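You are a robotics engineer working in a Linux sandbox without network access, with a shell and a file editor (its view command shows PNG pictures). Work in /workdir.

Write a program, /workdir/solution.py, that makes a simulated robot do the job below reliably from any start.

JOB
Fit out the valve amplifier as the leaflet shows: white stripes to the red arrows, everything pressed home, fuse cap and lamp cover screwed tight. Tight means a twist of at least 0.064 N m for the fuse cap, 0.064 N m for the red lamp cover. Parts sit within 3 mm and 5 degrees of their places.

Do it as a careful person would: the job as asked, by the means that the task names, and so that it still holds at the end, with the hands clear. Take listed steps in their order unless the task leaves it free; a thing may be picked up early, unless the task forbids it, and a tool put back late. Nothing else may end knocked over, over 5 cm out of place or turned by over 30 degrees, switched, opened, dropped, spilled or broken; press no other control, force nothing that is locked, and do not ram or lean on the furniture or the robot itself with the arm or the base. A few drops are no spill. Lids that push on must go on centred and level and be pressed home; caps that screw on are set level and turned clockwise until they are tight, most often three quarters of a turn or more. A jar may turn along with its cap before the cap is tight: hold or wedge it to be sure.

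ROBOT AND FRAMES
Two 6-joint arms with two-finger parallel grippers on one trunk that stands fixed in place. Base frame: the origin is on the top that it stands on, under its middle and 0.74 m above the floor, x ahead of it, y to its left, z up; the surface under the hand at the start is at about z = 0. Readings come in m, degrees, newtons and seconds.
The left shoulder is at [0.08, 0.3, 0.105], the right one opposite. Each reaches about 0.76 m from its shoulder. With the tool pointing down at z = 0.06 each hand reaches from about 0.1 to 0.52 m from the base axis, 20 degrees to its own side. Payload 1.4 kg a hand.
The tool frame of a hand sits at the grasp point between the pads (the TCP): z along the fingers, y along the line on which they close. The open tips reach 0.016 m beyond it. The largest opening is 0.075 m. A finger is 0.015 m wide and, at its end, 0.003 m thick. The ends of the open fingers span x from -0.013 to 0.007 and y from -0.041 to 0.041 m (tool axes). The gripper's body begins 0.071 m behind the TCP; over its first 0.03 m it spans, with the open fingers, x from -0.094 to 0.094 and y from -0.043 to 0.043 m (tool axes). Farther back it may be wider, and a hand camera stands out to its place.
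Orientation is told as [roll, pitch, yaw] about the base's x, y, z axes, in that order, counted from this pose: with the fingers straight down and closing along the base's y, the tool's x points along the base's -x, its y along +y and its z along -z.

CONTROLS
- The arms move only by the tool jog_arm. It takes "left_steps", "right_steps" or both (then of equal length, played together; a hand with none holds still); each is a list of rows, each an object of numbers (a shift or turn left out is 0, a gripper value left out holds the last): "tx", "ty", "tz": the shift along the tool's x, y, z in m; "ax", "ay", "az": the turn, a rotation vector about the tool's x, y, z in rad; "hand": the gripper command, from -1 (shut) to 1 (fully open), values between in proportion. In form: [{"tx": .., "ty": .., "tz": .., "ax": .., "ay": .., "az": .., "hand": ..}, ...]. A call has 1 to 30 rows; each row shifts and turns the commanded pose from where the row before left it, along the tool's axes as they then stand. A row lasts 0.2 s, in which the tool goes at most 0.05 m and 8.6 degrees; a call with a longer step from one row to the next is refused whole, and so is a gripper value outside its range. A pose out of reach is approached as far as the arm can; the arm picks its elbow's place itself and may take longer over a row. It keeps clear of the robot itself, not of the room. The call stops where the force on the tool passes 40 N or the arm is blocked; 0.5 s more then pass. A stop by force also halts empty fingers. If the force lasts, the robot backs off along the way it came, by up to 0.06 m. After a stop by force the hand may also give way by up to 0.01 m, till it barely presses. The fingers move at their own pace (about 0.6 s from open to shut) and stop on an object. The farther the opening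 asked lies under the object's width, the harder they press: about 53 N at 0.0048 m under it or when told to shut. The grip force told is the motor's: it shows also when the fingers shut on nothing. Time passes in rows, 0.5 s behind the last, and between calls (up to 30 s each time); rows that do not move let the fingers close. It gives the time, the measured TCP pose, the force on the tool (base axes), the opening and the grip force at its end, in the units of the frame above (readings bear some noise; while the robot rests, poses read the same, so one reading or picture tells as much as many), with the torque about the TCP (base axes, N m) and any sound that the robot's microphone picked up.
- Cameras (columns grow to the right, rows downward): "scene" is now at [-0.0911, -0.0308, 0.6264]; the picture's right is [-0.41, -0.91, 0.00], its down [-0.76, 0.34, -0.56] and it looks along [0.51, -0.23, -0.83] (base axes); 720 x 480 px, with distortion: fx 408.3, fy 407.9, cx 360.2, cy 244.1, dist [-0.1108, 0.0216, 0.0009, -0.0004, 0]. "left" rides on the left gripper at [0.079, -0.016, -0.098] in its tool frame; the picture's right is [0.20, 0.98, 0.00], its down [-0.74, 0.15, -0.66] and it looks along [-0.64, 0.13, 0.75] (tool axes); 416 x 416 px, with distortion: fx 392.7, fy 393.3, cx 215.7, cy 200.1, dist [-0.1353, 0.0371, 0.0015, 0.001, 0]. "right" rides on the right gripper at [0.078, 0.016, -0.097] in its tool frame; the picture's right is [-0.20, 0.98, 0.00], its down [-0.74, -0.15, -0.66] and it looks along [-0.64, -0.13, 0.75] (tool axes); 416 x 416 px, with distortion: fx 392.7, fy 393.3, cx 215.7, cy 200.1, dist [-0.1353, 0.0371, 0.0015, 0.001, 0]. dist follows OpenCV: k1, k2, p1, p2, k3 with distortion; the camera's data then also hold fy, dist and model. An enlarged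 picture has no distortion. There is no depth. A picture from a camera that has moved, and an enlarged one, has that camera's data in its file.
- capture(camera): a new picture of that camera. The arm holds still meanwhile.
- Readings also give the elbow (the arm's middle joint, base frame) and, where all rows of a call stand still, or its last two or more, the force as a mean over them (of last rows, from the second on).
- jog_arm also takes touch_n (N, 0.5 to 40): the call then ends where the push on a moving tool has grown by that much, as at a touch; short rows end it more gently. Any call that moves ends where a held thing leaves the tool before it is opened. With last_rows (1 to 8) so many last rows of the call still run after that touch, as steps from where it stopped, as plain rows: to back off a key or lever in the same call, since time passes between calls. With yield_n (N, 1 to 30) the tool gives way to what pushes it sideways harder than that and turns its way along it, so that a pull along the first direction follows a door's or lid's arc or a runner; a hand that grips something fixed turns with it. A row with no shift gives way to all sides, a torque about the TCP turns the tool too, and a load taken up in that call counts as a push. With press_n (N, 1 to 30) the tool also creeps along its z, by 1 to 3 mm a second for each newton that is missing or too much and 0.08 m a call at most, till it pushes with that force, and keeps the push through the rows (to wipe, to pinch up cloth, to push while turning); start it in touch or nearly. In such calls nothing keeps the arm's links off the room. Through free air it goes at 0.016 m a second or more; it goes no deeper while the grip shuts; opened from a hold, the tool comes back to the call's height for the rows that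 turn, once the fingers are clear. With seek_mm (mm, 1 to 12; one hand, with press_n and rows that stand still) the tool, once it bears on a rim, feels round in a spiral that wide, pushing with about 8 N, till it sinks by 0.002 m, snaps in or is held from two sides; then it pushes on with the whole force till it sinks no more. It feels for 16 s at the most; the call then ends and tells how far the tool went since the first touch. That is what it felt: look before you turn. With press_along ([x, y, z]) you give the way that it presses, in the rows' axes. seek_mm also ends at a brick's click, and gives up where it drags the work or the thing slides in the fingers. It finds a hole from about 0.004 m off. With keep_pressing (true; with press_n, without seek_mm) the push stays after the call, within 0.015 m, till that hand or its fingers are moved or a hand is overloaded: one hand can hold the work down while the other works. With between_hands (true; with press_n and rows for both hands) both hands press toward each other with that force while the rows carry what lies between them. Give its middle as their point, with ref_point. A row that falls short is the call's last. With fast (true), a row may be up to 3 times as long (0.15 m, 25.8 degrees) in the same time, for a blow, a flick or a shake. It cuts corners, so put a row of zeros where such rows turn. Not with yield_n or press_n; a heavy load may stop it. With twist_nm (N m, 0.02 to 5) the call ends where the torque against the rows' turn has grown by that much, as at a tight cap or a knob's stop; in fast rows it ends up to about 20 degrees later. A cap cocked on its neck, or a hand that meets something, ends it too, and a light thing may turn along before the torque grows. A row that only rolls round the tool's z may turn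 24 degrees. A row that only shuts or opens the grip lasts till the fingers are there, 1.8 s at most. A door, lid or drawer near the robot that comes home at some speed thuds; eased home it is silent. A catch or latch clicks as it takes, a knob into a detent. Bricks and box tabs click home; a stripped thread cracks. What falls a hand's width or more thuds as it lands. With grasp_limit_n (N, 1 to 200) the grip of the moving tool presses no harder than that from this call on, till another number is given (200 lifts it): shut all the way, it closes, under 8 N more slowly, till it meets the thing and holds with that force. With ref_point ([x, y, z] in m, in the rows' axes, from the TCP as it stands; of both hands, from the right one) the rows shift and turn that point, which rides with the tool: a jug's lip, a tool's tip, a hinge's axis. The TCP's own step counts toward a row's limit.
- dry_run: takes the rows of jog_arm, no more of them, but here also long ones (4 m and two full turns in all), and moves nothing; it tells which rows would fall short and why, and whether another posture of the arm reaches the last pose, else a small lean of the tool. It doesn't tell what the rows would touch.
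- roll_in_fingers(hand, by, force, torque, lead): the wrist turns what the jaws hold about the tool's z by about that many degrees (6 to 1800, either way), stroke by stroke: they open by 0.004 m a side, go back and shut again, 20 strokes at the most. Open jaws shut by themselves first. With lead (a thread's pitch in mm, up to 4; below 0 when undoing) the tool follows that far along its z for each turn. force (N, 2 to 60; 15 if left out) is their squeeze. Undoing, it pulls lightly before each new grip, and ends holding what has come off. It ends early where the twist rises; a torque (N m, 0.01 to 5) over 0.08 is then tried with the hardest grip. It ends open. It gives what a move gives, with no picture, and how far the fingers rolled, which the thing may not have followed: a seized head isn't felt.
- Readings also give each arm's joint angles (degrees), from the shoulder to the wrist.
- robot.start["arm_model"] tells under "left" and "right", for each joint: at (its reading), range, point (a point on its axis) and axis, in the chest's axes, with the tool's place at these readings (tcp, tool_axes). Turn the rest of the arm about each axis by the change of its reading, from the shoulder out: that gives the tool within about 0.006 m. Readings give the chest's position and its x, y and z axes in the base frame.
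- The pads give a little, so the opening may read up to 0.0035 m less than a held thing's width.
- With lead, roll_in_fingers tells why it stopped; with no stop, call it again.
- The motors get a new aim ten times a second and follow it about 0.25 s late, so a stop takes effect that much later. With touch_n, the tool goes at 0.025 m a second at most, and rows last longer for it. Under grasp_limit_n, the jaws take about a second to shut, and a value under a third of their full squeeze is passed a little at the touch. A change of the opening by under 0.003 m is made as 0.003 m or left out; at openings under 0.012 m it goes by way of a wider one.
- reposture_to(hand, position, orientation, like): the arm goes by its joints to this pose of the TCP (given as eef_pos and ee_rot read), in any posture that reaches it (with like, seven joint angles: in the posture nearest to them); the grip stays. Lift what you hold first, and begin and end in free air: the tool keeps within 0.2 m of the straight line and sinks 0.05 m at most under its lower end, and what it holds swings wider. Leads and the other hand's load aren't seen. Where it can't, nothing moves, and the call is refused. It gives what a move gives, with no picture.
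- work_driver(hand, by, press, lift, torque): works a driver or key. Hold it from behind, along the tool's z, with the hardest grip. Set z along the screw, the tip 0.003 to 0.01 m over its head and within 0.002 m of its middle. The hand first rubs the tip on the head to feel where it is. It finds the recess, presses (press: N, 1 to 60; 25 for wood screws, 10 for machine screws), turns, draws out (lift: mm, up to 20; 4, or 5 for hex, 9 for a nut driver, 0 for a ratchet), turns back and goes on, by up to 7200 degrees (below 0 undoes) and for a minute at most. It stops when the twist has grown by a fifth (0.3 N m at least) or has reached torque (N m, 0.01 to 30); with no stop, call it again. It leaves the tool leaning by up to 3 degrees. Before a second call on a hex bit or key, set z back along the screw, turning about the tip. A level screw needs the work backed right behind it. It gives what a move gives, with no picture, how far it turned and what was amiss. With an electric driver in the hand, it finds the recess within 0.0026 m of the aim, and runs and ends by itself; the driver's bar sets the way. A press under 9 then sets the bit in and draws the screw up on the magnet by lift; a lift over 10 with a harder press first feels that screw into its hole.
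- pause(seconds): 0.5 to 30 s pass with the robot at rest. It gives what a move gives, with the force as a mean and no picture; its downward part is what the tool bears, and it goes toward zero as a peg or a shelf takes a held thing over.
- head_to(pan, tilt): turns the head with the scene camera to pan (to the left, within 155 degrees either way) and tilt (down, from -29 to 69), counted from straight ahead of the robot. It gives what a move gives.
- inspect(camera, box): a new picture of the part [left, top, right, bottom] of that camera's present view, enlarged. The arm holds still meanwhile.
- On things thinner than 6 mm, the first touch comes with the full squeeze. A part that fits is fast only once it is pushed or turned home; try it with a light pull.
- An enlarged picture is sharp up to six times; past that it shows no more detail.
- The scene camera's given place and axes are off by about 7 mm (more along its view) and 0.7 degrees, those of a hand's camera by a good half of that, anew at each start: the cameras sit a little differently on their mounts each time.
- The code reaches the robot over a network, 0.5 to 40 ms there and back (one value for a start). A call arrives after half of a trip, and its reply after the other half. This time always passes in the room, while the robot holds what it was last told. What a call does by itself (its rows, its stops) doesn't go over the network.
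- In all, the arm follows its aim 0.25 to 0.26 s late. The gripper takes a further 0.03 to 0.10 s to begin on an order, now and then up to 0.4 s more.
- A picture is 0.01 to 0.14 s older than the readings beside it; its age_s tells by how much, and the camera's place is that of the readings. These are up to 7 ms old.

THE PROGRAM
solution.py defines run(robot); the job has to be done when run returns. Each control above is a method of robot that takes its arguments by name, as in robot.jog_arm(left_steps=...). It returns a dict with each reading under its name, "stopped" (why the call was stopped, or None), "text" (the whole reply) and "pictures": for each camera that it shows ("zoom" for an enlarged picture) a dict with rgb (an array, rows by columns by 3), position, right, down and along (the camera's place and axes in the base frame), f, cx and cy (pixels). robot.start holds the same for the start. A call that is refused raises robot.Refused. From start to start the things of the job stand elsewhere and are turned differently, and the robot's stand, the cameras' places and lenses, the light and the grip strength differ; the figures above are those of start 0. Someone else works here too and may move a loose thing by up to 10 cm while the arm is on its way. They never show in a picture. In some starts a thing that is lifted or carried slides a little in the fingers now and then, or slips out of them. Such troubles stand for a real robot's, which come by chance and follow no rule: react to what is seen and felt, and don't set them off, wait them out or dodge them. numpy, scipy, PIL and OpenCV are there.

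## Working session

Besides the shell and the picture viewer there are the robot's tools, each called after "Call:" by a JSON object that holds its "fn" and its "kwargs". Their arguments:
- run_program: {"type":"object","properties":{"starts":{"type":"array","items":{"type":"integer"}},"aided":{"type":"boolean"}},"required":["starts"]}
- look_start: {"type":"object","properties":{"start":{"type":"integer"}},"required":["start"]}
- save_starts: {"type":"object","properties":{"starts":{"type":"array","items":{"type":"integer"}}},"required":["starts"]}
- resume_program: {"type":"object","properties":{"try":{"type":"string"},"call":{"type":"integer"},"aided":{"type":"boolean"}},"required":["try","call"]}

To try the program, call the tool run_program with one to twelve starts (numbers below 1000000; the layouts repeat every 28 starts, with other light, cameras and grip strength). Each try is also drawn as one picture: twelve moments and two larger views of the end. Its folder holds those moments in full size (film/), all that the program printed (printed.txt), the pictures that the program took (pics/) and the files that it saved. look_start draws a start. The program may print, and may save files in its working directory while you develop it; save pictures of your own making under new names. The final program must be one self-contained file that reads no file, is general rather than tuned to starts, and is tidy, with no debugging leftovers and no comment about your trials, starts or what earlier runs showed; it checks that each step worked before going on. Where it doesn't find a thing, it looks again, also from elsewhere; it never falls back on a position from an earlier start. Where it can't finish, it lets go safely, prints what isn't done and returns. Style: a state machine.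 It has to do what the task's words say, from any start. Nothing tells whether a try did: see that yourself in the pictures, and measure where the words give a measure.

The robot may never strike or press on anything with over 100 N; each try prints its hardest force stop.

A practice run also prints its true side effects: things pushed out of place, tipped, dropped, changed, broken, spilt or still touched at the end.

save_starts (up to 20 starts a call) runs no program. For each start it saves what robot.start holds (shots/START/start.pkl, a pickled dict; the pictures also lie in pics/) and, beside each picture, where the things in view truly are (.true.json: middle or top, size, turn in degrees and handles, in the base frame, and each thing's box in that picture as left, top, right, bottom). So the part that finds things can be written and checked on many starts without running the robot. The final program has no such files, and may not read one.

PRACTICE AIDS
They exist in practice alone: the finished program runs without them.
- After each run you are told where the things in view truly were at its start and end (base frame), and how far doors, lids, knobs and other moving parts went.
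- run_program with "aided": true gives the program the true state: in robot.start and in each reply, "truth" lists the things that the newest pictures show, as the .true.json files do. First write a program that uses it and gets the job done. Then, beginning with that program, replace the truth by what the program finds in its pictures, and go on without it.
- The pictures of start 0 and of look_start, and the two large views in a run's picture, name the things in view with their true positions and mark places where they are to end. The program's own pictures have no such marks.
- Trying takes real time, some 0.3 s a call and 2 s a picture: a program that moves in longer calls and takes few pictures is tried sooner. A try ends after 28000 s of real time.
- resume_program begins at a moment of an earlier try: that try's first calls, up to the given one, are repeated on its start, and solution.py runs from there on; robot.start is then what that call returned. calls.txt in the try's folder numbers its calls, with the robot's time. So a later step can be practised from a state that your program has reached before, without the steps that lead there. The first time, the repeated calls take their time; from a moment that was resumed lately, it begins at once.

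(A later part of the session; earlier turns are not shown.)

```bash
cd /workdir; cat src/30_rig.py
```

```text
# ----------------------------------------------------------------------------
# The robot, moved in true (calibrated) poses
# ----------------------------------------------------------------------------

FULL_OPENING = 0.075
ROW_SECONDS = 0.2
JOINT_LAG, MOST_BEND = 0.2 * DEG, 11 * DEG
STIFFNESS = np.array([85.0, 85.0, 85.0, 12.0, 12.0, 12.0])
ROW_KEYS = ("tx", "ty", "tz", "ax", "ay", "az")
ROW_LIMITS = np.array([0.049, 8.4 * DEG])


def straight_poses(start, end, count):
    """Evenly spaced poses after the start, up to the end."""
    step = step_between(start, end)
    shares = np.arange(1, count + 1)[:, None] / count
    return start @ pose(Rotation.from_rotvec(shares * step[3:]).as_matrix(), shares * step[:3])


def rows_through(poses):
    return [dict(zip(ROW_KEYS, map(float, step))) for step in step_between(np.array(poses[:-1]), np.array(poses[1:]))]


def bent(side, joints, point, force):
    """What the soft arm has to be told, so that in this posture a point of the tool exerts that force."""
    return joints + slopes(lambda posture: apply(tool_pose(side, posture), point), joints)[1].T @ force / STIFFNESS


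class Rig:
    """The arms, the head and the cameras."""

    def __init__(self, robot):
        self.robot, self.reply = robot, robot.start
        self.calibration = Calibration(robot.start)
        self.commanded = {side: read_tool(robot.start, side) for side in SIDES}
        self.lenses = {name: Picture(name, data) for name, data in robot.start["pictures"].items()}
        self.aim = {side: FULL_OPENING for side in SIDES}
        self.stopped, self.heard = set(), ""

    def call(self, control, **arguments):
        try:
            reply = getattr(self.robot, control)(**arguments)
        except self.robot.Refused as refusal:
            raise Trouble(f"{control} was refused: {refusal}") from None
        self.heard += "".join(line for line in reply["text"].splitlines() if line.startswith("heard"))
        if "left_eef_pos" in reply:
            self.reply = reply
            for side in SIDES:
                self.calibration.arm_moved(side, self.read_joints(side))
        return reply

    def read_joints(self, side):
        joints = joints_for(side, read_tool(self.reply, side), TOLD_ROOTS)
        told = np.array(self.reply[side + "_joint angles"])[[0, 1, 3, 4, 5, 6]] * DEG
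        return joints if np.all(abs(joints - told) < 1 * DEG) else told

    def joints(self, side):
        return self.calibration.true_joints(side, self.read_joints(side))

    def told_joints(self, side):
        """The true posture that the arm has been told to take."""
        return self.calibration.true_joints(side, joints_for(side, self.commanded[side], TOLD_ROOTS))

    def tool(self, side):
        return tool_pose(side, self.joints(side))

    def width(self, side):
        return self.reply[side + "_width"]

    def latches(self):
        """How many more snaps than pops have been heard."""
        return self.heard.count("snap") - self.heard.count("pop")

    def twist(self, side):
        """The torque on the tool about the upright."""
        return self.reply[side + "_ft_torque"][2]

    # Looking

    def turn_head(self, point):
        offset = point - self.lenses["scene"].told[:3, 3]
        tilt = np.arctan2(-offset[2], np.hypot(offset[0], offset[1]))
        self.call("head_to", pan=float(np.clip(heading(offset) / DEG, -150, 150)), tilt=float(np.clip(tilt / DEG, -25, 68)))
        self.calibration.head_moved()
        return self.look("scene")

    def look(self, camera):
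        picture = Picture(camera, self.call("capture", camera=camera)["pictures"][camera])
        self.calibration.locate(picture)
        self.lenses[camera] = picture
        return picture

    def lens(self, camera):
        """The camera as it stands now, for telling where things will show."""
        lens = self.lenses[camera]
        view = Picture.__new__(Picture)
        view.__dict__.update(lens.__dict__)
        if camera != "scene":
            view.told = read_tool(self.reply, camera) @ self.calibration.nominal_mount[camera]
        self.calibration.locate(view)
        return view

    def look_closely(self, camera, points, border=0.01):
        """An enlarged picture of these points, or None if they are out of view."""
        lens, points = self.lens(camera), np.reshape(points, (-1, 3))
        pixels = lens.project(points)
        if pixels.min() < -2000 or not lens.holds(pixels.mean(0), 4):
            return None
        half = (np.ptp(pixels, axis=0) / 2 + border / lens.scale_at(points.mean(0)))
        half = np.maximum(half, lens.size / 12)
        middle = (pixels.min(0) + pixels.max(0)) / 2
        low, high = np.maximum(middle - half, 0), np.minimum(middle + half, lens.size - 1)
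        if np.all(high - low > 0.8 * lens.size):
            return self.look(camera)
        reply = self.call("inspect", camera=camera, box=[int(round(v)) for v in (*low, *high)])
        picture = Picture(camera, reply["pictures"]["zoom"])
        self.calibration.locate(picture)
        return picture

    # Moving

    def jog(self, side, joints, opening=None, **options):
        """Runs through true postures, one for each row. The fingers narrow in the first row or widen in the last."""
        joints = np.reshape(joints, (-1, 6))
        if np.isnan(joints).any():
            raise Trouble("a pose is out of reach")
        anchors = np.unique(np.r_[np.arange(0, len(joints), 5), len(joints) - 1])
        errors = np.array([joints[k] - self.calibration.read_joints(side, joints[k]) for k in anchors])
        errors = np.column_stack([np.interp(np.arange(len(joints)), anchors, column) for column in errors.T])
        poses, limits = [self.commanded[side]], ROW_LIMITS * (3 if options.get("fast") else 1)
        for target in tool_pose(side, np.clip(joints - errors, JOINT_LOW, JOINT_HIGH), TOLD_ROOTS):
            sizes = np.linalg.norm(step_between(poses[-1], target).reshape(2, 3), axis=1)
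            poses += list(straight_poses(poses[-1], target, 1 + int(max(sizes / limits))))
        rows = rows_through(poses)
        if opening is not None:
            rows[0 if opening < self.aim[side] else -1]["hand"] = self.grip_command(side, opening)
        for first in range(0, len(rows), 30):
            reply = self.call("jog_arm", **{side + "_steps": rows[first:first + 30]}, **options)
            if reply["stopped"] or "out of reach" in reply["text"]:
                self.commanded[side] = read_tool(reply, side)
                self.stopped.add(side)
                if reply["stopped"]:
                    raise Trouble(f"the {side} arm has stopped: {reply['stopped']}")
                self.relax(side)
                if np.any(np.linalg.norm(step_between(self.commanded[side], poses[-1]).reshape(2, 3), axis=1) > (0.004, 3 * DEG)):
                    raise Astray(f"a pose is out of the {side} arm's reach")
                return
        self.commanded[side] = poses[-1]

    def would_reach(self, side, tool):
        """Whether the robot lets the tool come to a pose, however near to its own body that is."""
        joints = joints_for(side, shifted(tool, 0.002 * unit(arm_root(side) * (1, 1, 0) - tool[:3, 3])))
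        if np.isnan(joints).any() or own_arm_gaps(side, joints)[0] > 0.005:
            return True
        way = np.linspace(self.read_joints(side), self.calibration.read_joints(side, joints), 5)[1:]
        rows = rows_through([self.commanded[side], *tool_pose(side, way, TOLD_ROOTS)])
        return "no clear posture" not in self.call("dry_run", **{side + "_steps": rows})["text"]

    def relax(self, side):
        """After a stop, makes the pose in which the arm stands exactly its commanded one."""
        if side in self.stopped:
            self.stopped.remove(side)
            told, reply = read_tool(self.reply, side), self.reply
            self.call("reposture_to", hand=side, position=reply[side + "_eef_pos"], orientation=reply[side + "_ee_rot"])
            self.commanded[side] = told

    def grip_command(self, side, opening):
        self.aim[side] = float(np.clip(opening, 0, FULL_OPENING))
        return 2 * self.aim[side] / FULL_OPENING - 1

    def set_fingers(self, side, opening, squeeze=200.0):
        if self.call("jog_arm", **{side + "_steps": [{"hand": self.grip_command(side, opening)}]}, grasp_limit_n=squeeze)["stopped"]:
            self.stopped.add(side)
        self.relax(side)

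    def glide(self, side, target, speed=0.08, lead=0.0):
        """Moves the tool in a straight line; the lead is added to the joints to make up for their lag."""
        start = self.tool(side)
        step = step_between(start, target)
        count = int(np.ceil(max(np.linalg.norm(step[:3]) / (speed * ROW_SECONDS), np.linalg.norm(step[3:]) / (6 * DEG), 1)))
        self.jog(side, joints_for(side, straight_poses(start, target, count)) + lead)

    def lead_toward(self, side, target):
        """By how much the joints have to be told past a pose to get there."""
        return JOINT_LAG * np.clip((joints_for(side, target) - self.joints(side)) / JOINT_LAG, -1, 1)

    def push(self, side, point, force):
        """Bends the soft arm so that a point of the tool pushes straight down; returns how high the point then is."""
        told, goal = self.told_joints(side), bent(side, self.joints(side), point, -UP * force)
        try:
            self.jog(side, told + np.array([0.4, 0.75, 1, 1])[:, None] * (goal - told))
        except Trouble:
            self.relax(side)
        return apply(self.tool(side), point)[2]

    def most_push(self, side, point):
        """The hardest such push under which the wrist does not give too much."""
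        joints = self.joints(side)
        return MOST_BEND / abs(bent(side, joints, point, -UP) - joints).max()

    def ease(self, side):
        """Takes the push off the arm."""
        self.jog(side, np.linspace(self.told_joints(side), self.joints(side), 3)[1:])


class Descent:
    """Brings a point of the tool exactly over a place and lowers it from there.

    Friction leaves each joint short of its aim by a steady amount if it always comes from
    the same side, so each approach starts a little higher and learns from the one before.
    """

    def __init__(self, rig, side, point, target):
        self.rig, self.side, self.point, self.target = rig, side, point, target
        run_up = joints_for(side, shifted(target, 0.007 * UP)) - joints_for(side, target)
        self.run_up = np.copysign(np.maximum(abs(run_up), 0.7 * DEG), run_up)
        self.lead = -JOINT_LAG * np.sign(self.run_up)

    def miss(self):
        return apply(self.rig.tool(self.side), self.point) - apply(self.target, self.point)

    def hover_at(self, target, tolerance):
        self.target, goal = target, joints_for(self.side, target)
        for _ in range(4):
            self.rig.jog(self.side, [goal + self.run_up] * 2 + [goal + share * self.run_up + self.lead for share in (0.4, 0)])
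            self.lead = np.clip(self.lead + goal - self.rig.joints(self.side), -6 * JOINT_LAG, 6 * JOINT_LAG)
            if np.linalg.norm(self.miss()[:2]) < tolerance:
                return

    def sink(self, depth, speed=0.02):
        """Goes down by so much; returns how far the point has stayed above that."""
        start, self.target = self.target, shifted(self.target, -depth * UP)
        poses = straight_poses(start, self.target, int(np.ceil(max(abs(depth) / (speed * ROW_SECONDS), 1))))
        self.rig.jog(self.side, joints_for(self.side, poses) + self.lead)
        return self.miss()[2]

    def feel_down(self, rim, level):
        """Lowers the point in short steps past a rim, till it is held up or at the level; returns how high it then is."""
        for stop in np.unique(np.maximum(rim - np.r_[0.004, np.arange(0.009, 0.08, 0.01)], level - 0.001))[::-1]:
            short = self.sink(max(apply(self.target, self.point)[2] - stop, 0), 0.02 if stop > rim - 0.01 else 0.05)
            if short > 0.0028 and self.sink(0.0025) - short > 0.0012:
                break
        return apply(self.rig.tool(self.side), self.point)[2]
```

```bash
cd /workdir; cat /tmp/w/t7.py; grep -n -E "TROUBLE|===|GIVE" runs/040_start31/log.txt | tail -60 | cut -c1-170
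```

```text
import sys; sys.path.insert(0,'/workdir/dev')
from rec import *
def fit_tipped(sight, part):
    kind, ways = part.kind, circle(8)
    upright = along_axis(UP, part.middle - kind.length / 2 * UP)
    moves = np.diag([0.002, 0.002, 0.0015, 5 * DEG, 5 * DEG, 0])
    starts = np.hstack([1.5 * ways + 0.8 * UP, 4.6 * np.cross(UP, ways)])
    frame, _ = fit_near(sight, kind, upright, part.middle, moves, starts)
    return fit_edges(sight, kind, frame, part.middle, moves)
want={'040_start37':[270,271,288,293,294,295,296,297,298,299,272,273,281,282],'040_start31':[221,222,223,224,216],'040_start50':[213,214,215,218,219,210]}
ims=[]
for run,ns in want.items():
  for n in ns:
    d=pickle.load(open(f'/workdir/runs/{run}/m/{n:03d}.pkl','rb')); d['p']=thaw(d['pic']); d['name']=f'{run[-2:]}#{n}'
    K=KIND[d['kind']]; s=sight_for(d); p=Part(K,d['prior'].copy()); t=time.time()
    f,m=fit_tipped(s,p); q=Part(K,f)
    print(d['name'],K.name,'q %.2f'%m,'tilt %.0f'%(np.arccos(f[2,2])/DEG),'axis',np.round(f[:2,2],2),'mid',np.round(apply(inverse(d['chassis']),q.middle)*1000,1),'%.1fs'%(time.time()-t), d['truth'] and np.round(apply(inverse(d['chassis']),d['truth'][0])*1000,1))
    ims.append(overlay(d,K,f,s,280,'%.2f'%m))
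mont(ims,'/tmp/a.png',5)
237: 566 choose cpu 0.6 === rectifier valve at [-242.4  160.7   17. ] stands 0 may_seat 1 cost 3.5 right
249: 591 choose cpu 0.6 === rectifier valve at [-193.6 -394.6   17.5] stands 0 may_seat 1 cost 2.1 right
266: 630 choose cpu 0.7 === rectifier valve at [-79.8 266.   64. ] stands 1 may_seat 1 cost 1.8 right
282: 658 choose cpu 0.8 === rectifier valve at [-79.6 266.   64. ] stands 1 may_seat 1 cost 0.5 right
298: 690 choose cpu 0.7 === rectifier valve at [-79.3 266.   64. ] stands 1 may_seat 1 cost 0.5 right
337: 758 choose cpu 0.8 === tall valve at [138.9 182.5  15.4] stands 0 may_seat 1 cost 3.9 right
348: 781 choose cpu 0.8 === tall valve at [-165.6  381.5   16. ] stands 0 may_seat 1 cost 2.2 left
392: 895 choose cpu 0.9 === tall valve at [-78.8 264.   58. ] stands 1 may_seat 1 cost 0.5 right
411: 928 choose cpu 0.9 === tall valve at [-19.9 267.2  58. ] stands 1 may_seat 1 cost 0.4 right
441: 973 choose cpu 3.5 === blue capacitor at [-220.7 -320.4   17. ] stands 0 may_seat 1 cost 2.2 right
461:1018 choose cpu 4.2 === blue capacitor at [-81.4 271.1  49. ] stands 1 may_seat 1 cost 0.5 right
481:1048 choose cpu 2.7 === blue capacitor at [-49.9 377.2  18.5] stands 0 may_seat 1 cost 9.4 left
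494:1082 choose cpu 0.7 === blue capacitor at [-165.6  381.5   17. ] stands 0 may_seat 1 cost 2.0 left
520:1138 choose cpu 0.6 === blue capacitor at [-81.7 269.   49. ] stands 1 may_seat 1 cost 0.4 right
539:1165 choose cpu 6.7 === short valve at [-136.7  168.8   13.8] stands 0 may_seat 1 cost 3.1 right
556:1203 choose cpu 7.3 === short valve at [-87.7 274.2  46. ] stands 1 may_seat 1 cost 1.7 right
572:1239 choose cpu 6.9 === short valve at [-85.6 273.3  46. ] stands 1 may_seat 1 cost 0.5 right
592:1272 choose cpu 6.4 === short valve at [268.8 306.7  14.8] stands 0 may_seat 1 cost 9.2 right
605:1305 choose cpu 4.3 === short valve at [-142.8  457.2   14.1] stands 0 may_seat 1 cost 2.3 left
622:1349 choose cpu 4.2 === short valve at [-82.7 272.8  46. ] stands 1 may_seat 1 cost 0.5 right
641:1388 choose cpu 4.9 === short valve at [-86.4 273.7  46. ] stands 1 may_seat 1 cost 0.4 right
661:1418 choose cpu 4.0 === short valve at [-149.2  -83.6   13.4] stands 0 may_seat 1 cost 9.5 right
674:1447 choose cpu 1.2 === short valve at [-220.7 -320.4   14.1] stands 0 may_seat 1 cost 2.5 right
694:1486 choose cpu 1.1 === short valve at [-85.9 273.4  46. ] stands 1 may_seat 1 cost 0.6 right
715:1519 choose cpu 5.2 === valve shield at [-281.1 -224.4   17.5] stands 0 may_seat 1 cost 2.0 right
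727:1553 choose cpu 5.1 === valve shield at [-190.6  380.8   35. ] stands 1 may_seat 1 cost 0.5 right
748:1605 choose cpu 3.4 === valve shield at [ 124.2 -290.1   24.8] stands 0 may_seat 1 cost 3.5 right
762:1633 choose cpu 3.8 === valve shield at [-142.8  457.2   17.5] stands 0 may_seat 1 cost 2.0 left
776:1666 choose cpu 3.3 === valve shield at [-159.9  181.6   35. ] stands 1 may_seat 1 cost 0.6 right
795:1718 TROUBLE in insert : the valve shield has loosened what is under it
812:1764 choose cpu 2.2 === valve shield at [ 268.2 -317.8   16.4] stands 0 may_seat 1 cost 9.2 right
824:1795 choose cpu 1.3 === valve shield at [-142.8  457.2   17.5] stands 0 may_seat 1 cost 2.0 left
836:1822 choose cpu 1.4 === valve shield at [-212.8  280.1   35. ] stands 1 may_seat 1 cost 0.7 right
859:1880 choose cpu 0.3 === white fuse at [ -81.7 -271.1   23. ] stands 1 may_seat 1 cost 0.8 right
882:1921 choose cpu 0.7 === pilot bulb at [ -16.4 -447.5   12.7] stands 1 may_seat 1 cost 1.6 right
907:1966 choose cpu 1.5 === fuse cap at [-130.9 -449.9    8.1] stands 1 may_seat 1 cost 2.4 right
919:1991 choose cpu 1.4 === fuse cap at [-157.1   81.6    9. ] stands 1 may_seat 1 cost 0.6 right
943:2034 TROUBLE in look_again : the fuse cap does not show in its seat
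944:2034    GIVE UP fuse cap [-63.5 -87.   87. ]
953:2059    GIVE UP fuse cap [-60.2 -69.7  65. ]
959:2074 choose cpu 4.1 === fuse cap at [ -51.5 -172.4   65.5] stands 0 may_seat 0 cost 9.7 right
961:2081    GIVE UP fuse cap [ -51.5 -172.4   65.5]
962:2081 TROUBLE in approach : no fuse cap shows where it was expected
967:2091 choose cpu 1.6 === fuse cap at [-65.4 -72.1  64.5] stands 1 may_seat 1 cost 1.0 right
969:2096    GIVE UP fuse cap [-65.4 -72.1  64.5]
970:2096 TROUBLE in approach : no fuse cap shows where it was expected
972:2104    GIVE UP fuse cap [ -45.4 -104.3   63.7]
975:2115    GIVE UP red lamp cover [-188.  -211.     8.6]
982:2125 choose cpu 1.5 === red lamp cover at [-188.3 -211.6    9. ] stands 0 may_seat 1 cost 4.8 right
995:2150 choose cpu 1.5 === red lamp cover at [-172.9 -244.     9.8] stands 0 may_seat 1 cost 2.7 right
1009:2179 choose cpu 1.5 === red lamp cover at [-52.2 302.7  34.5] stands 1 may_seat 1 cost 0.4 right
1056:2338    GIVE UP fuse cap [-47.9 -94.   64.5]
1059:2338 choose cpu 3.8 === fuse cap at [ -78.9 -170.1   65.6] stands 0 may_seat 1 cost 9.6 right
1063:2357 TROUBLE in approach : the fuse cap does not show from above the hold
1066:2357 choose cpu 3.4 === fuse cap at [ -78.  -169.6   65.2] stands 0 may_seat 1 cost 9.6 right
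1069:2368 TROUBLE in approach : the fuse cap does not show from above the hold
1074:2372 choose cpu 1.3 === fuse cap at [ -80.8 -177.3   65.5] stands 0 may_seat 1 cost 9.2 right
1076:2377    GIVE UP fuse cap [ -80.8 -177.3   65.5]
1077:2377 TROUBLE in approach : no fuse cap shows where it was expected
1121:2580    GIVE UP fuse cap [-46.5 -91.1  64.4]
```

```bash
cd /workdir; cat src/70_plan.py
```

```text
# ----------------------------------------------------------------------------
# Planning how a part gets to its seat, by way of rests where it is gripped anew
# ----------------------------------------------------------------------------

PARK = np.array([0, -45, 100, 20, 90, 0]) * DEG
SPINS = 24
SPIN_STEP = 2 * np.pi / SPINS
LEANS = np.array([0] + [sign * lean for lean in (8, 16, 24, 32, 40, 45, 50, 55, 60, 68, 79, 90, 105, 120) for sign in (1, -1)]) * DEG
FINGER_ROOM, PAD_GIVE, LEAST_GAP, LEAST_MARGIN, HOVER = 0.005, 0.001, 0.003, 3 * DEG, 0.035
HOPELESS, ARC_STEP = 20.0, 8 * DEG
DECK_RESTS = [(-0.066, -0.045), (0.03, 0.155), (0.0, -0.168)]
RACK_RESTS = [(-0.062, 0.0), (0.062, 0.0)]
TRAY_RESTS = [(x, y) for x in (-0.045, 0.02, 0.085) for y in (-0.04, 0.04)]


@functools.cache
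def grasps_of(kind):
    """The ways to hold a part: for each the side, the opening and the tool's pose in the part's frame.

    The fingers close across the axis. With no lean they point down along it; the hand's camera is on the x side.
    """
    heights, solids, grasps = np.linspace(0, kind.length, 100), Part(kind, pose()).solids(), []
    for height, lean in itertools.product(np.array(kind.holds) * MM, LEANS):
        bite = np.clip(kind.radius_at(height) - 0.006, 0.002, 0.006)
        tool = pose(axis_turn(1, lean) @ np.diag([1, -1, -1]), (0, 0, height)) @ pose(place=(0, 0, bite - TIP_Z))
        x, _, z = apply(inverse(tool), heights[:, None] * UP).T
        radius = kind.radius_at(heights[(z < TIP_Z) & (z > -0.04) & (x < FINGER_EDGE_X) & (x > finger_back(z))]).max()
        for side in SIDES:
            palm = hand_spheres(side, 0)
            palm = palm[palm[:, 2] < -0.06]
            if radius < kind.radius_at(height) + 0.0012 and gaps(solids, apply(tool, palm[:, :3]), palm[:, 3], floor=False) > 0.006:
                grasps.append((side, 2 * (kind.radius + FINGER_ROOM), tool))
    return grasps


def margins(calibration, side, joints):
    return joint_margin(joints - calibration.joint_errors(side, np.zeros(6)))


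def empty_hand(side, opening, solids):
    """A router for the open hand while the other arm is parked."""
    return Router(side, solids + idle_arm(other_side(side), PARK), hand_spheres(side, opening))


def room_for(calibration, router, tools):
    """The gap round the arm at tool poses; -1 where it does not reach."""
    joints = joints_for(router.side, tools)
    good = margins(calibration, router.side, joints) > LEAST_MARGIN / 2
    room = np.full(good.shape, -1.0)
    room[good] = router.gaps(joints[good])
    return room


def shut_gaps(solids, tools, widths):
    """How far the fingers stay from other things once they are shut to these widths."""
    shut, wide = hand_spheres("left", 0.0), hand_spheres("left", 1.0)
    fingers = (shut + (wide - shut) * np.asarray(widths)[..., None, None])[..., wide[:, 1] != shut[:, 1], :]
    return gaps(solids, apply(tools, fingers[..., :3]), fingers[..., 3], floor=False)


def way_off(calibration, router, tool, length):
    """The shift, between the fingers, by which the tool best gets clear from a pose, and the least gap on that way."""
    back, inward = -tool[:3, 2], unit((arm_root(router.side) - tool[:3, 3]) * (1, 1, 0))
    ways = np.array([back, back + 0.5 * UP, back + 2 * UP, UP, UP + 0.5 * inward, back + UP + inward, back + 0.5 * inward, back + 2 * inward])
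    ways = length * unit(ways - np.outer(ways @ tool[:3, 1], tool[:3, 1]))
    shares = np.array([0.15, 0.4, 0.7, 1.0])
    room = room_for(calibration, router, shifted(tool, ways[:, None] * shares[:, None]))
    best = np.argmax(np.minimum(room, 0.002 + 0.01 * shares).sum(1) + 3 * np.minimum(room.min(1), 0.003) - 0.0002 * np.arange(len(ways)))
    return ways[best], room[best].min()


def way_from(calibration, bench, part, side, opening, tool):
    """The same for the open hand, so far that it is well clear of the part."""
    router, hand = empty_hand(side, opening, bench.obstacles([part]) + part.solids()), hand_spheres(side, opening)
    way = None
    for length in (HOVER, 0.05, 0.065, 0.08):
        longer, room = way_off(calibration, router, tool, length)
        if way is not None and room < 0:
            break
        way = longer
        if gaps(part.solids(), apply(shifted(tool, way), hand[:, :3]), hand[:, 3], floor=False) > 0.009:
            break
    return way, room


@dataclass(eq=False)
class Rest:
    """A pose in which a part may be, but for its spin, and how far it has to be lifted from there."""

    frame: np.ndarray
    lift: float = 0.02
    cost: float = 0.0


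class Hole(Rest):
    """A rest in the rack, which a valve finds as it does a seat."""

    rim = RACK_TOP - 0.002
    ledges, play, slide, slant = (rim,), 0.0008, 0.0065, 20 * DEG


@dataclass
class Pick:
    """How a part is taken: the open hand comes to the tool pose from that pose shifted by the way."""

    cost: float
    side: str
    opening: float
    tool: np.ndarray
    way: np.ndarray


def rest_of(part):
    """The rest in which a part is, and its spin there."""
    if part.stands:
        return Rest(part.frame, max(part.depth + 0.007, 0.02)), 0
    frame = along_axis(part.frame[:3, 2], part.frame[:3, 3])
    return Rest(frame), round(heading((inverse(frame) @ part.frame)[:3, 0]) / SPIN_STEP)


def free_rests(bench, part, solids):
    """Places where a part can be put down: lying on the mat, standing on something flat, or in the rack."""
    kind, spots = part.kind, level_grid((0.1, 0.56), (-0.8, 0.7), 0.0, 0.025).reshape(-1, 3)
    spots = spots[on_mat(bench.site, spots, 0.08)]
    room = np.min([gaps(solids, spots[:, None] + height * UP, 0.0, floor=False) for height in (0.003, 0.03)], 0)
    reach = np.min([abs(np.linalg.norm(spots - arm_root(side) * (1, 1, 0), axis=1) - 0.3) for side in SIDES], 0)
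    merit, rests = np.where((room > min(kind.length / 2 + 0.012, FAR - 0.001)) & (reach < 0.2), room - 0.1 * reach, -np.inf), []
    for _ in range(14):
        spot = spots[np.argmax(merit)]
        if np.isinf(merit.max()):
            break
        merit[np.linalg.norm(spots - spot, axis=1) < 0.08] = -np.inf
        feet, axes = bench.laid(kind, np.tile(spot, (12, 1)), heading(circle(12)))
        rests += [Rest(along_axis(axis, foot), cost=0.2) for foot, axis in zip(feet, axes)]
        if kind.radius > 0.004 and not kind.stripe:
            rests.append(Rest(pose(place=spot), cost=0.1))
    raised = [Hole(bench.rack @ flat_pose(*hole, 0, RACK_FOOT), 0.032, 0.3) for hole in RACK_HOLES if kind.stripe]
    for frame, top, places in ((bench.chassis, DECK_Z, DECK_RESTS), (bench.rack, RACK_TOP, RACK_RESTS), (bench.tray, TRAY_TOP, TRAY_RESTS)):
        raised += [Rest(frame @ flat_pose(*place, 0, top), cost=0.3) for place in places if 0.006 < kind.radius < 0.012]
    above = [rest.frame[:3, 3] + (rest.lift - 0.02 + kind.radius + 0.012) * UP for rest in raised]
    return rests + list(itertools.compress(raised, gaps(solids, np.reshape(above, (-1, 1, 3)), kind.radius, floor=False) > 0.006))


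def crowding(gap):
    return 0.8 * np.clip(1.3 - gap / 0.01, 0, 1) ** 2 + 0.15 * np.clip(1 - gap / 0.03, 0, 1)


class Reaches:
    """All the ways in which an arm can hold a part at some rests; the fields are arrays of equal length."""

    def __init__(self, calibration, solids, part, rests, grasps, slant=0.15):
        frames, lifts = np.reshape([rest.frame for rest in rests], (-1, 4, 4)), np.array([rest.lift for rest in rests])
        holds = spun(np.arange(SPINS) * SPIN_STEP)[:, None] @ np.array([tool for _, _, tool in grasps])
        upward = np.einsum("ri,sgij->rsgj", frames[:, 2, :3], holds[..., :3, 1:3])
        level = (upward[..., 1] < -0.45) & (abs(upward[..., 0]) < slant)
        cameras = np.array([tool @ calibration.mount(side) for side, _, tool in grasps])[:, :3, 3]
        facing, rows = abs(unit(cameras - UP * part.kind.length / 2)[:, 2]), []
        hidden = 0.3 * (facing > END_ON) + 0.5 * (facing > np.cos(13 * DEG)) * bool(part.kind.stripe)
        for side, opening in sorted({grasp[:2] for grasp in grasps}):
            rest, spin, grasp = np.nonzero(level & [grasp[:2] == (side, opening) for grasp in grasps])
            tools = frames[rest] @ holds[spin, grasp]
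            joints, above = (joints_for(side, shifted(tools, share * lifts[rest, None] * UP)) for share in (0, 1))
            margin = np.minimum(margins(calibration, side, joints), margins(calibration, side, above))
            good, router = np.flatnonzero(margin > LEAST_MARGIN), empty_hand(side, opening, solids)
            for batch in np.array_split(good, 1 + len(good) // 400):
                gap = router.gaps(joints[batch])
                cost = crowding(gap) + 0.2 * np.clip(1 - margin[batch] / (15 * DEG), 0, 1) + 0.25 * (1 + tools[batch, 2, 2])
                cost += abs(tools[batch, 2, 1]) + hidden[grasp[batch]] + part.dislike(side, joints[batch])
                rows.append(np.column_stack([rest[batch], spin[batch], grasp[batch], cost, joints[batch]])[gap > LEAST_GAP])
        table = np.concatenate(rows)
        self.rest, self.spin, self.grasp = table[:, :3].T.astype(int)
        self.cost, self.joints = table[:, 3], table[:, 4:]

    def least(self, rows, count, values):
        """For each row and spin, the least of these ways' costs added to a table's values at the opposite spin."""
        best = np.full((count, SPINS), np.inf)
        np.minimum.at(best, rows, self.cost[:, None] + np.take_along_axis(values, (self.spin[:, None] - np.arange(SPINS)) % SPINS, 1))
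        return best


def detour(posture, joints):
    """The cost of getting from where the arm is; it makes a new plan keep to the last one."""
    return 0.3 * np.tanh(sweep(posture, joints) / 8)


class TightSpot:
    """The search for some hold on a part that is too far away or too close to other things for the plain ones.

    A hold is given by the tool's three angles, the height on the part, how far the fingertips pass
    its axis, where across the pads that lies, how much the way in is steeper than the tool, and how
    much nearer one finger comes to the part than the other.
    """

    def __init__(self, calibration, solids, part, side, posture, haste):
        self.calibration, self.part, self.side, self.posture, self.haste = calibration, part, side, posture, haste
        kind, self.router = part.kind, empty_hand(side, 0.0, solids)
        self.low = np.array([-75 * DEG, -60 * DEG, -np.pi, 0.018 if kind.stripe else 0.003, 0.0015, -0.01, 0.0, -kind.radius / 4])
        self.high = np.array([75 * DEG, 60 * DEG, np.pi, kind.length - 0.004, 0.008, 0.004, 1.5, kind.radius / 4])
        heights = np.union1d(kind.heights, np.linspace(0, kind.length, 9))[:, None, None]
        self.skin = apply(part.frame, (heights * UP + kind.radius_at(heights) * circle(12)).reshape(-1, 3))
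        self.shut = hand_spheres(side, 0.0)
        self.parting = hand_spheres(side, 1.0) - self.shut

    def holds(self, values):
        """Tool poses, openings and ways in."""
        pitch, slant, roll, height, bite, across, steeper, aside = np.clip(values, self.low, self.high).T
        turn = axis_turn(2, heading(self.part.middle - arm_root(self.side))) @ axis_turn(1, pitch) @ axis_turn(0, slant)
        pad = np.column_stack([np.maximum(across, finger_back(TIP_Z - bite) + 0.003), 0 * bite, TIP_Z - bite])
        tools = pose(turn @ axis_turn(2, roll) @ TOOL_DOWN, self.part.point(height)) @ pose(place=-pad)
        x, y, z = np.moveaxis(apply(inverse(tools), self.skin), -1, 0)
        between = (z < TIP_Z + 0.006) & (x < FINGER_EDGE_X + 0.006) & (x > finger_back(z) - 0.006)
        half = np.maximum(np.where(between, abs(y), 0).max(1), self.part.kind.radius_at(height))
        return shifted(tools, aside[:, None] * tools[:, :3, 1]), 2 * (half + 0.0035), HOVER * unit(steeper[:, None] * UP - tools[:, :3, 2])

    def rate(self, values):
        """How good holds are, and their least gaps."""
        tools, openings, ways = self.holds(values)
        skew = np.arcsin(np.minimum(abs(tools[:, :3, 1] @ self.part.frame[:3, 2]), 1))
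        path = joints_for(self.side, shifted(tools, np.array([0, 0.5, 1])[:, None, None] * ways))
        good = (margins(self.calibration, self.side, path).min(0) > LEAST_MARGIN) & (openings < FULL_OPENING)
        good &= (skew < 25 * DEG) | (self.part.kind.length < 0.03)
        palm, room = self.shut[self.shut[:, 2] < -0.06], np.full(len(values), -1.0)
        if good.any():
            self.router.on_tool = self.shut + self.parting * openings[good, None, None]
            room[good] = np.min([self.router.gaps(joints[good]) for joints in path] + [
                gaps(self.part.solids(), apply(tools[good], palm[:, :3]), palm[:, 3], floor=False),
                shut_gaps(self.router.solids, tools[good], 2 * self.part.kind.radius_at(values[good, 3]) - PAD_GIVE)], 0)
        merit = np.minimum(room, 0.007) + 0.8 * np.clip(values[:, 4], 0, 0.005) - 0.007 * np.minimum(skew, 100 * DEG - skew)
        bother = 0.01 * self.haste * detour(self.posture, path[2]) + 0.003 * self.part.dislike(self.side, path[0])
        bother -= 0.3 * np.minimum(own_arm_gaps(self.side, path[0]), 0)
        lean = np.arccos(np.clip(-tools[:, :3, 2] @ self.part.frame[:3, 2], -1, 1))
        if self.part.kind.length < 0.05:
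            bother += 0.004 * np.clip(lean - 50 * DEG, 0, 50 * DEG) + 0.1 * abs(values[:, 3] - self.part.kind.holds[-1] * MM)
        return merit - np.nan_to_num(bother) - 0.002 * abs(tools[:, 2, 1]) - 0.6 * abs(values[:, 7]), room

    def picks(self):
        """Some good holds that differ from one another; after setbacks, a light brush against other things is put up with."""
        values = np.random.default_rng(self.part.setbacks).uniform(self.low, self.high, (6000, len(self.low)))
        least = 0.0005 - 0.001 * min(self.part.setbacks, 3)
        merits, found = self.rate(values)[0], []
        spread = (self.high - self.low) * (0.06, 0.06, 0.025, 0.15, 0.2, 0.2, 0.2, 0.2)
        while len(found) < 6 and merits.max() > -0.5:
            seed = values[np.argmax(merits)]
            merits[np.linalg.norm(values[:, :3] - seed[:3], axis=1) < 0.5] = -1
            found.append(seed + climb(lambda offsets, _: self.rate(seed + offsets)[0], spread, 8, 64))
        holds = zip(*self.rate(np.array(found)), *self.holds(np.array(found))) if found else ()
        return [Pick(HOPELESS / 2 - 100 * merit, self.side, opening, tool, way) for merit, room, tool, opening, way in holds if room > least]


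class Plan:
    """What it costs to bring a part to one of some seats, from each rest and each grasp, at each spin of its stripe.

    Rests keep clear of the later solids, which are those of the parts still to be seated.
    """

    def __init__(self, calibration, bench, part, seats, later):
        self.calibration, self.bench, self.part, self.seats, self.later = calibration, bench, part, seats, later
        kind, solids = part.kind, bench.obstacles([part]) + later
        self.grasps = grasps_of(kind)
        self.rests = free_rests(bench, part, solids)
        between = Reaches(calibration, solids, part, self.rests, self.grasps)
        self.to_seat = np.full((len(self.grasps), SPINS), np.inf)
        ways = self.seat_ways(self.grasps)
        np.minimum.at(self.to_seat, (ways.grasp, ways.spin), ways.cost)
        if not kind.stripe:
            self.to_seat[:] = self.to_seat.min(1, keepdims=True)
        self.by_rest = np.full(self.to_seat.shape, np.inf)
        for _ in range(4):
            onward = between.least(between.rest, len(self.rests), np.minimum(self.to_seat, self.by_rest)[between.grasp])
            self.from_rest = np.minimum(onward, HOPELESS) + np.array([1 + rest.cost for rest in self.rests])[:, None]
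            self.by_rest = between.least(between.grasp, len(self.grasps), self.from_rest[between.rest])

    def seat_ways(self, grasps):
        kind = self.part.kind
        rests = [Rest(seat.frame(self.bench.chassis), seat.lift) for seat in self.seats]
        ways = Reaches(self.calibration, self.bench.obstacles([self.part]), self.part, rests, grasps)
        lean = np.array([np.arctan2(-tool[0, 2], -tool[2, 2]) for _, _, tool in grasps])[ways.grasp]
        ways.cost += (10 if kind in SCREWED else 4) * ((lean - 12 * DEG) / (45 * DEG)) ** 2
        foot = apply(inverse(np.array([tool @ self.calibration.mount(side) for side, _, tool in grasps])), [(0, 0, -self.seats[0].view)])[:, 0]
        ways.cost += 6 * np.maximum(-foot[:, 1] / foot[:, 2] - 0.36, 0)[ways.grasp]
        if kind.stripe:
            turn = abs(wrap(ways.spin * SPIN_STEP))
            ways.cost += np.where((turn < 50 * DEG) & (lean > -20 * DEG), 0.3 * turn, np.inf)
        return ways

    def pick(self, may_seat, rig, haste=1):
        """How the part is best taken from where it is, or None; the more haste, the nearer to where the arms stand."""
        rest, spin = rest_of(self.part)
        solids, postures = self.bench.obstacles([self.part]), {side: rig.joints(side) for side in SIDES}
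        ways = Reaches(self.calibration, solids, self.part, [rest], self.grasps, 0.3)
        facing = abs(wrap(np.arange(SPINS) * SPIN_STEP)) < 1.5 * SPIN_STEP
        direct = may_seat & (facing | self.part.stripe_seen | (not self.part.kind.stripe))
        onward = np.minimum(np.where(direct, self.to_seat, np.inf), self.by_rest)
        now = np.array([postures[side] for side, _, _ in self.grasps])[ways.grasp]
        costs = ways.cost + onward[ways.grasp, (ways.spin - spin) % SPINS] + haste * detour(now, ways.joints)
        for index in np.argsort(costs)[:min(25, np.sum(costs < HOPELESS))]:
            side, opening, _ = self.grasps[ways.grasp[index]]
            tool = tool_pose(side, ways.joints[index])
            way, room = way_from(self.calibration, self.bench, self.part, side, opening, tool)
            width = 2 * self.part.kind.radius_at(pinched(self.part.kind, inverse(tool) @ self.part.frame)[1]) - PAD_GIVE
            if min(room, shut_gaps(solids, tool, width)) > 0.002 and rig.would_reach(side, tool):
                return Pick(costs[index], side, opening, tool, way)
        picks = [pick for side in SIDES for pick in TightSpot(self.calibration, solids, self.part, side, postures[side], haste).picks()]
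        return next((pick for pick in sorted(picks, key=lambda pick: pick.cost) if rig.would_reach(pick.side, pick.tool)), None)

    def puts(self, side, opening, grip, may_seat, may_rack):
        """The seats and rests for a part that is held so, best first, each with the part's pose there."""
        spin = heading(inverse(grip)[:3, 1]) + np.pi / 2
        whole, choices = round(spin / SPIN_STEP), []
        if may_seat:
            turn = whole * SPIN_STEP if self.part.kind.stripe else spin
            ways = self.seat_ways([(side, opening, spun(-turn) @ inverse(grip))])
            costs = np.where((ways.spin == whole % SPINS) | (not self.part.kind.stripe), ways.cost, np.inf)
            choices += [(cost, self.seats[rest], self.seats[rest].frame(self.bench.chassis) @ spun(at * SPIN_STEP - turn))
                        for cost, rest, at in zip(costs, ways.rest, ways.spin)]
        solids = self.bench.obstacles([self.part])
        router = empty_hand(side, opening, solids)
        for rests, later in ((self.rests, self.later), (self.rests, []), (self.tipped_rests(), [])):
            ways = Reaches(self.calibration, solids + later, self.part, rests, [(side, opening, spun(-spin) @ inverse(grip))], 0.75)
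            costs = ways.cost + (self.from_rest[ways.rest, (ways.spin - whole) % SPINS] if rests is self.rests else 0)
            choices += [(cost, rests[rest], rests[rest].frame @ spun(at * SPIN_STEP - spin))
                        for cost, rest, at in zip(costs, ways.rest, ways.spin) if may_rack or not isinstance(rests[rest], Hole)]
            for cost, place, frame in sorted((choice for choice in choices if np.isfinite(choice[0])), key=lambda choice: choice[0])[:40]:
                column = shifted(frame @ inverse(grip), np.linspace(0, place.lift, 5)[:, None] * UP)
                if room_for(self.calibration, router, column).min() > 0.001:
                    yield place, frame
            choices = []

    def tipped_rests(self):
        """Poses on the mat from which the part falls over into a rest, for a hold that allows nothing better."""
        rests = []
        for rest, tip in itertools.product(self.rests, (-50 * DEG, -25 * DEG, 25 * DEG, 50 * DEG)):
            if abs(rest.frame[2, 2]) < 0.8 and (abs(tip) < 30 * DEG or self.part.kind.length < 0.05):
                frame = rest.frame @ pose(axis_turn(1, tip))
                middle = apply(rest.frame, UP * self.part.kind.length / 2) - apply(frame, UP * self.part.kind.length / 2)
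                rests.append(Rest(shifted(frame, np.append(middle[:2], 0.0015 - Part(self.part.kind, frame).corners()[:, 2].min()))))
        return rests


def pressing_hold(calibration, bench, part):
    """How the fingertips best come down on the top of a part in its seat; or None."""
    kind = part.kind
    opening = 2 * (kind.radius_at(kind.length - 0.003) - 0.0045)
    tools = pose(axis_turn(1, LEANS[:11]) @ np.diag([1, -1, -1]), kind.length * UP) @ pose(place=-TIP_Z * UP)
    grasps = [(side, opening, tool) for side in SIDES for tool in tools]
    ways = Reaches(calibration, bench.obstacles([part]), part, [Rest(part.frame, 0.01)], grasps)
    costs = ways.cost + 6 * (np.tile(LEANS[:11], 2)[ways.grasp] - 8 * DEG) ** 2
    for index in np.argsort(costs)[:25]:
        side = grasps[ways.grasp[index]][0]
        tool = tool_pose(side, ways.joints[index])
        way, room = way_from(calibration, bench, part, side, opening, shifted(tool, 0.004 * UP))
        if room > 0.002:
            return Pick(costs[index], side, opening, tool, way)
    return None


def turning_hold(calibration, bench, part):
    """The hold on a cap in which it can be turned farthest, and the tool's poses clockwise from there; or None for both."""
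    spins, holds = -np.arange(0, 2 * np.pi - 0.01, ARC_STEP), []
    for side, opening, grasp in grasps_of(part.kind):
        tools = pose(place=part.frame[:3, 3]) @ spun(spins) @ grasp
        room = room_for(calibration, empty_hand(side, opening, bench.obstacles([part])), tools)
        joints = joints_for(side, tools)
        free = (room > 0.004) & (sweep(joints, np.roll(joints, 1, 0)) < 3) & (grasp[2, 2] < -0.6)
        free &= apply(grasp, TIP_Z * UP)[2] < part.kind.holds[0] * MM
        for first in np.flatnonzero(free):
            arc = (first + np.arange(min(np.argmin(np.roll(free, -first)), 20))) % len(spins)
            if len(arc) > 3:
                cost = 20 / len(arc) + crowding(room[arc].min()) + 3 * (1 + grasp[2, 2]) + part.dislike(side, joints[first])
                holds.append((cost, side, opening, tools[arc]))
    for cost, side, opening, tools in sorted(holds, key=lambda hold: hold[0])[:25]:
        way, room = way_from(calibration, bench, part, side, opening, tools[0])
        if room > 0.002:
            return Pick(cost, side, opening, tools[0], way), tools
    return None, None
```

```bash
cd /workdir; grep -n -E "pop|loosened|TRUEYAW|snap" runs/040_start37/log.txt | cut -c1-200 | sed -n 1,70p; grep -c pop runs/040_start*/log.txt; ls runs/040_start37
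```

```text
62: 193    ! jog_arm heard: snap
111: 278    ! jog_arm heard: snap
161: 364    ! jog_arm heard: snap
214: 461    ! jog_arm heard: snap
278: 579    ! jog_arm heard: snap
340: 679    ! jog_arm heard: snap
387: 765    ! jog_arm heard: snap
441: 860    ! jog_arm heard: snap
481: 967    ! jog_arm heard: snap
483: 970    ! jog_arm heard: pop
492: 984    ! jog_arm heard: snap
574:1247    ! jog_arm heard: snap
609:1336    ! jog_arm heard: pop
612:1336 TROUBLE in insert : the valve shield has loosened what is under it
613:1338    ! jog_arm heard: snap
623:1380    ! jog_arm heard: pop
626:1380 TROUBLE in insert : the valve shield has loosened what is under it
639:1412    ! jog_arm heard: snap
660:1469    ! jog_arm heard: pop
663:1470 TROUBLE in insert : the valve shield has loosened what is under it
675:1494    ! jog_arm heard: snap
698:1561    ! jog_arm heard: pop
701:1561 TROUBLE in insert : the valve shield has loosened what is under it
714:1591    ! jog_arm heard: snap
737:1654    ! jog_arm heard: pop
740:1656 TROUBLE in insert : the valve shield has loosened what is under it
752:1684    ! jog_arm heard: snap
775:1749    ! jog_arm heard: pop
778:1750 TROUBLE in insert : the valve shield has loosened what is under it
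790:1776    ! jog_arm heard: snap
858:2027    ! jog_arm heard: snap
1194:2731    ! jog_arm heard: snap
1224:2790    ! jog_arm heard: snap
1260:2853    ! jog_arm heard: snap
runs/040_start31/log.txt:1
runs/040_start33/log.txt:0
runs/040_start37/log.txt:7
runs/040_start39/log.txt:0
runs/040_start40/log.txt:0
runs/040_start43/log.txt:0
runs/040_start46/log.txt:1
runs/040_start50/log.txt:0
calls.txt
film
film.png
log.txt
m
pics
printed.txt
solution.py
```

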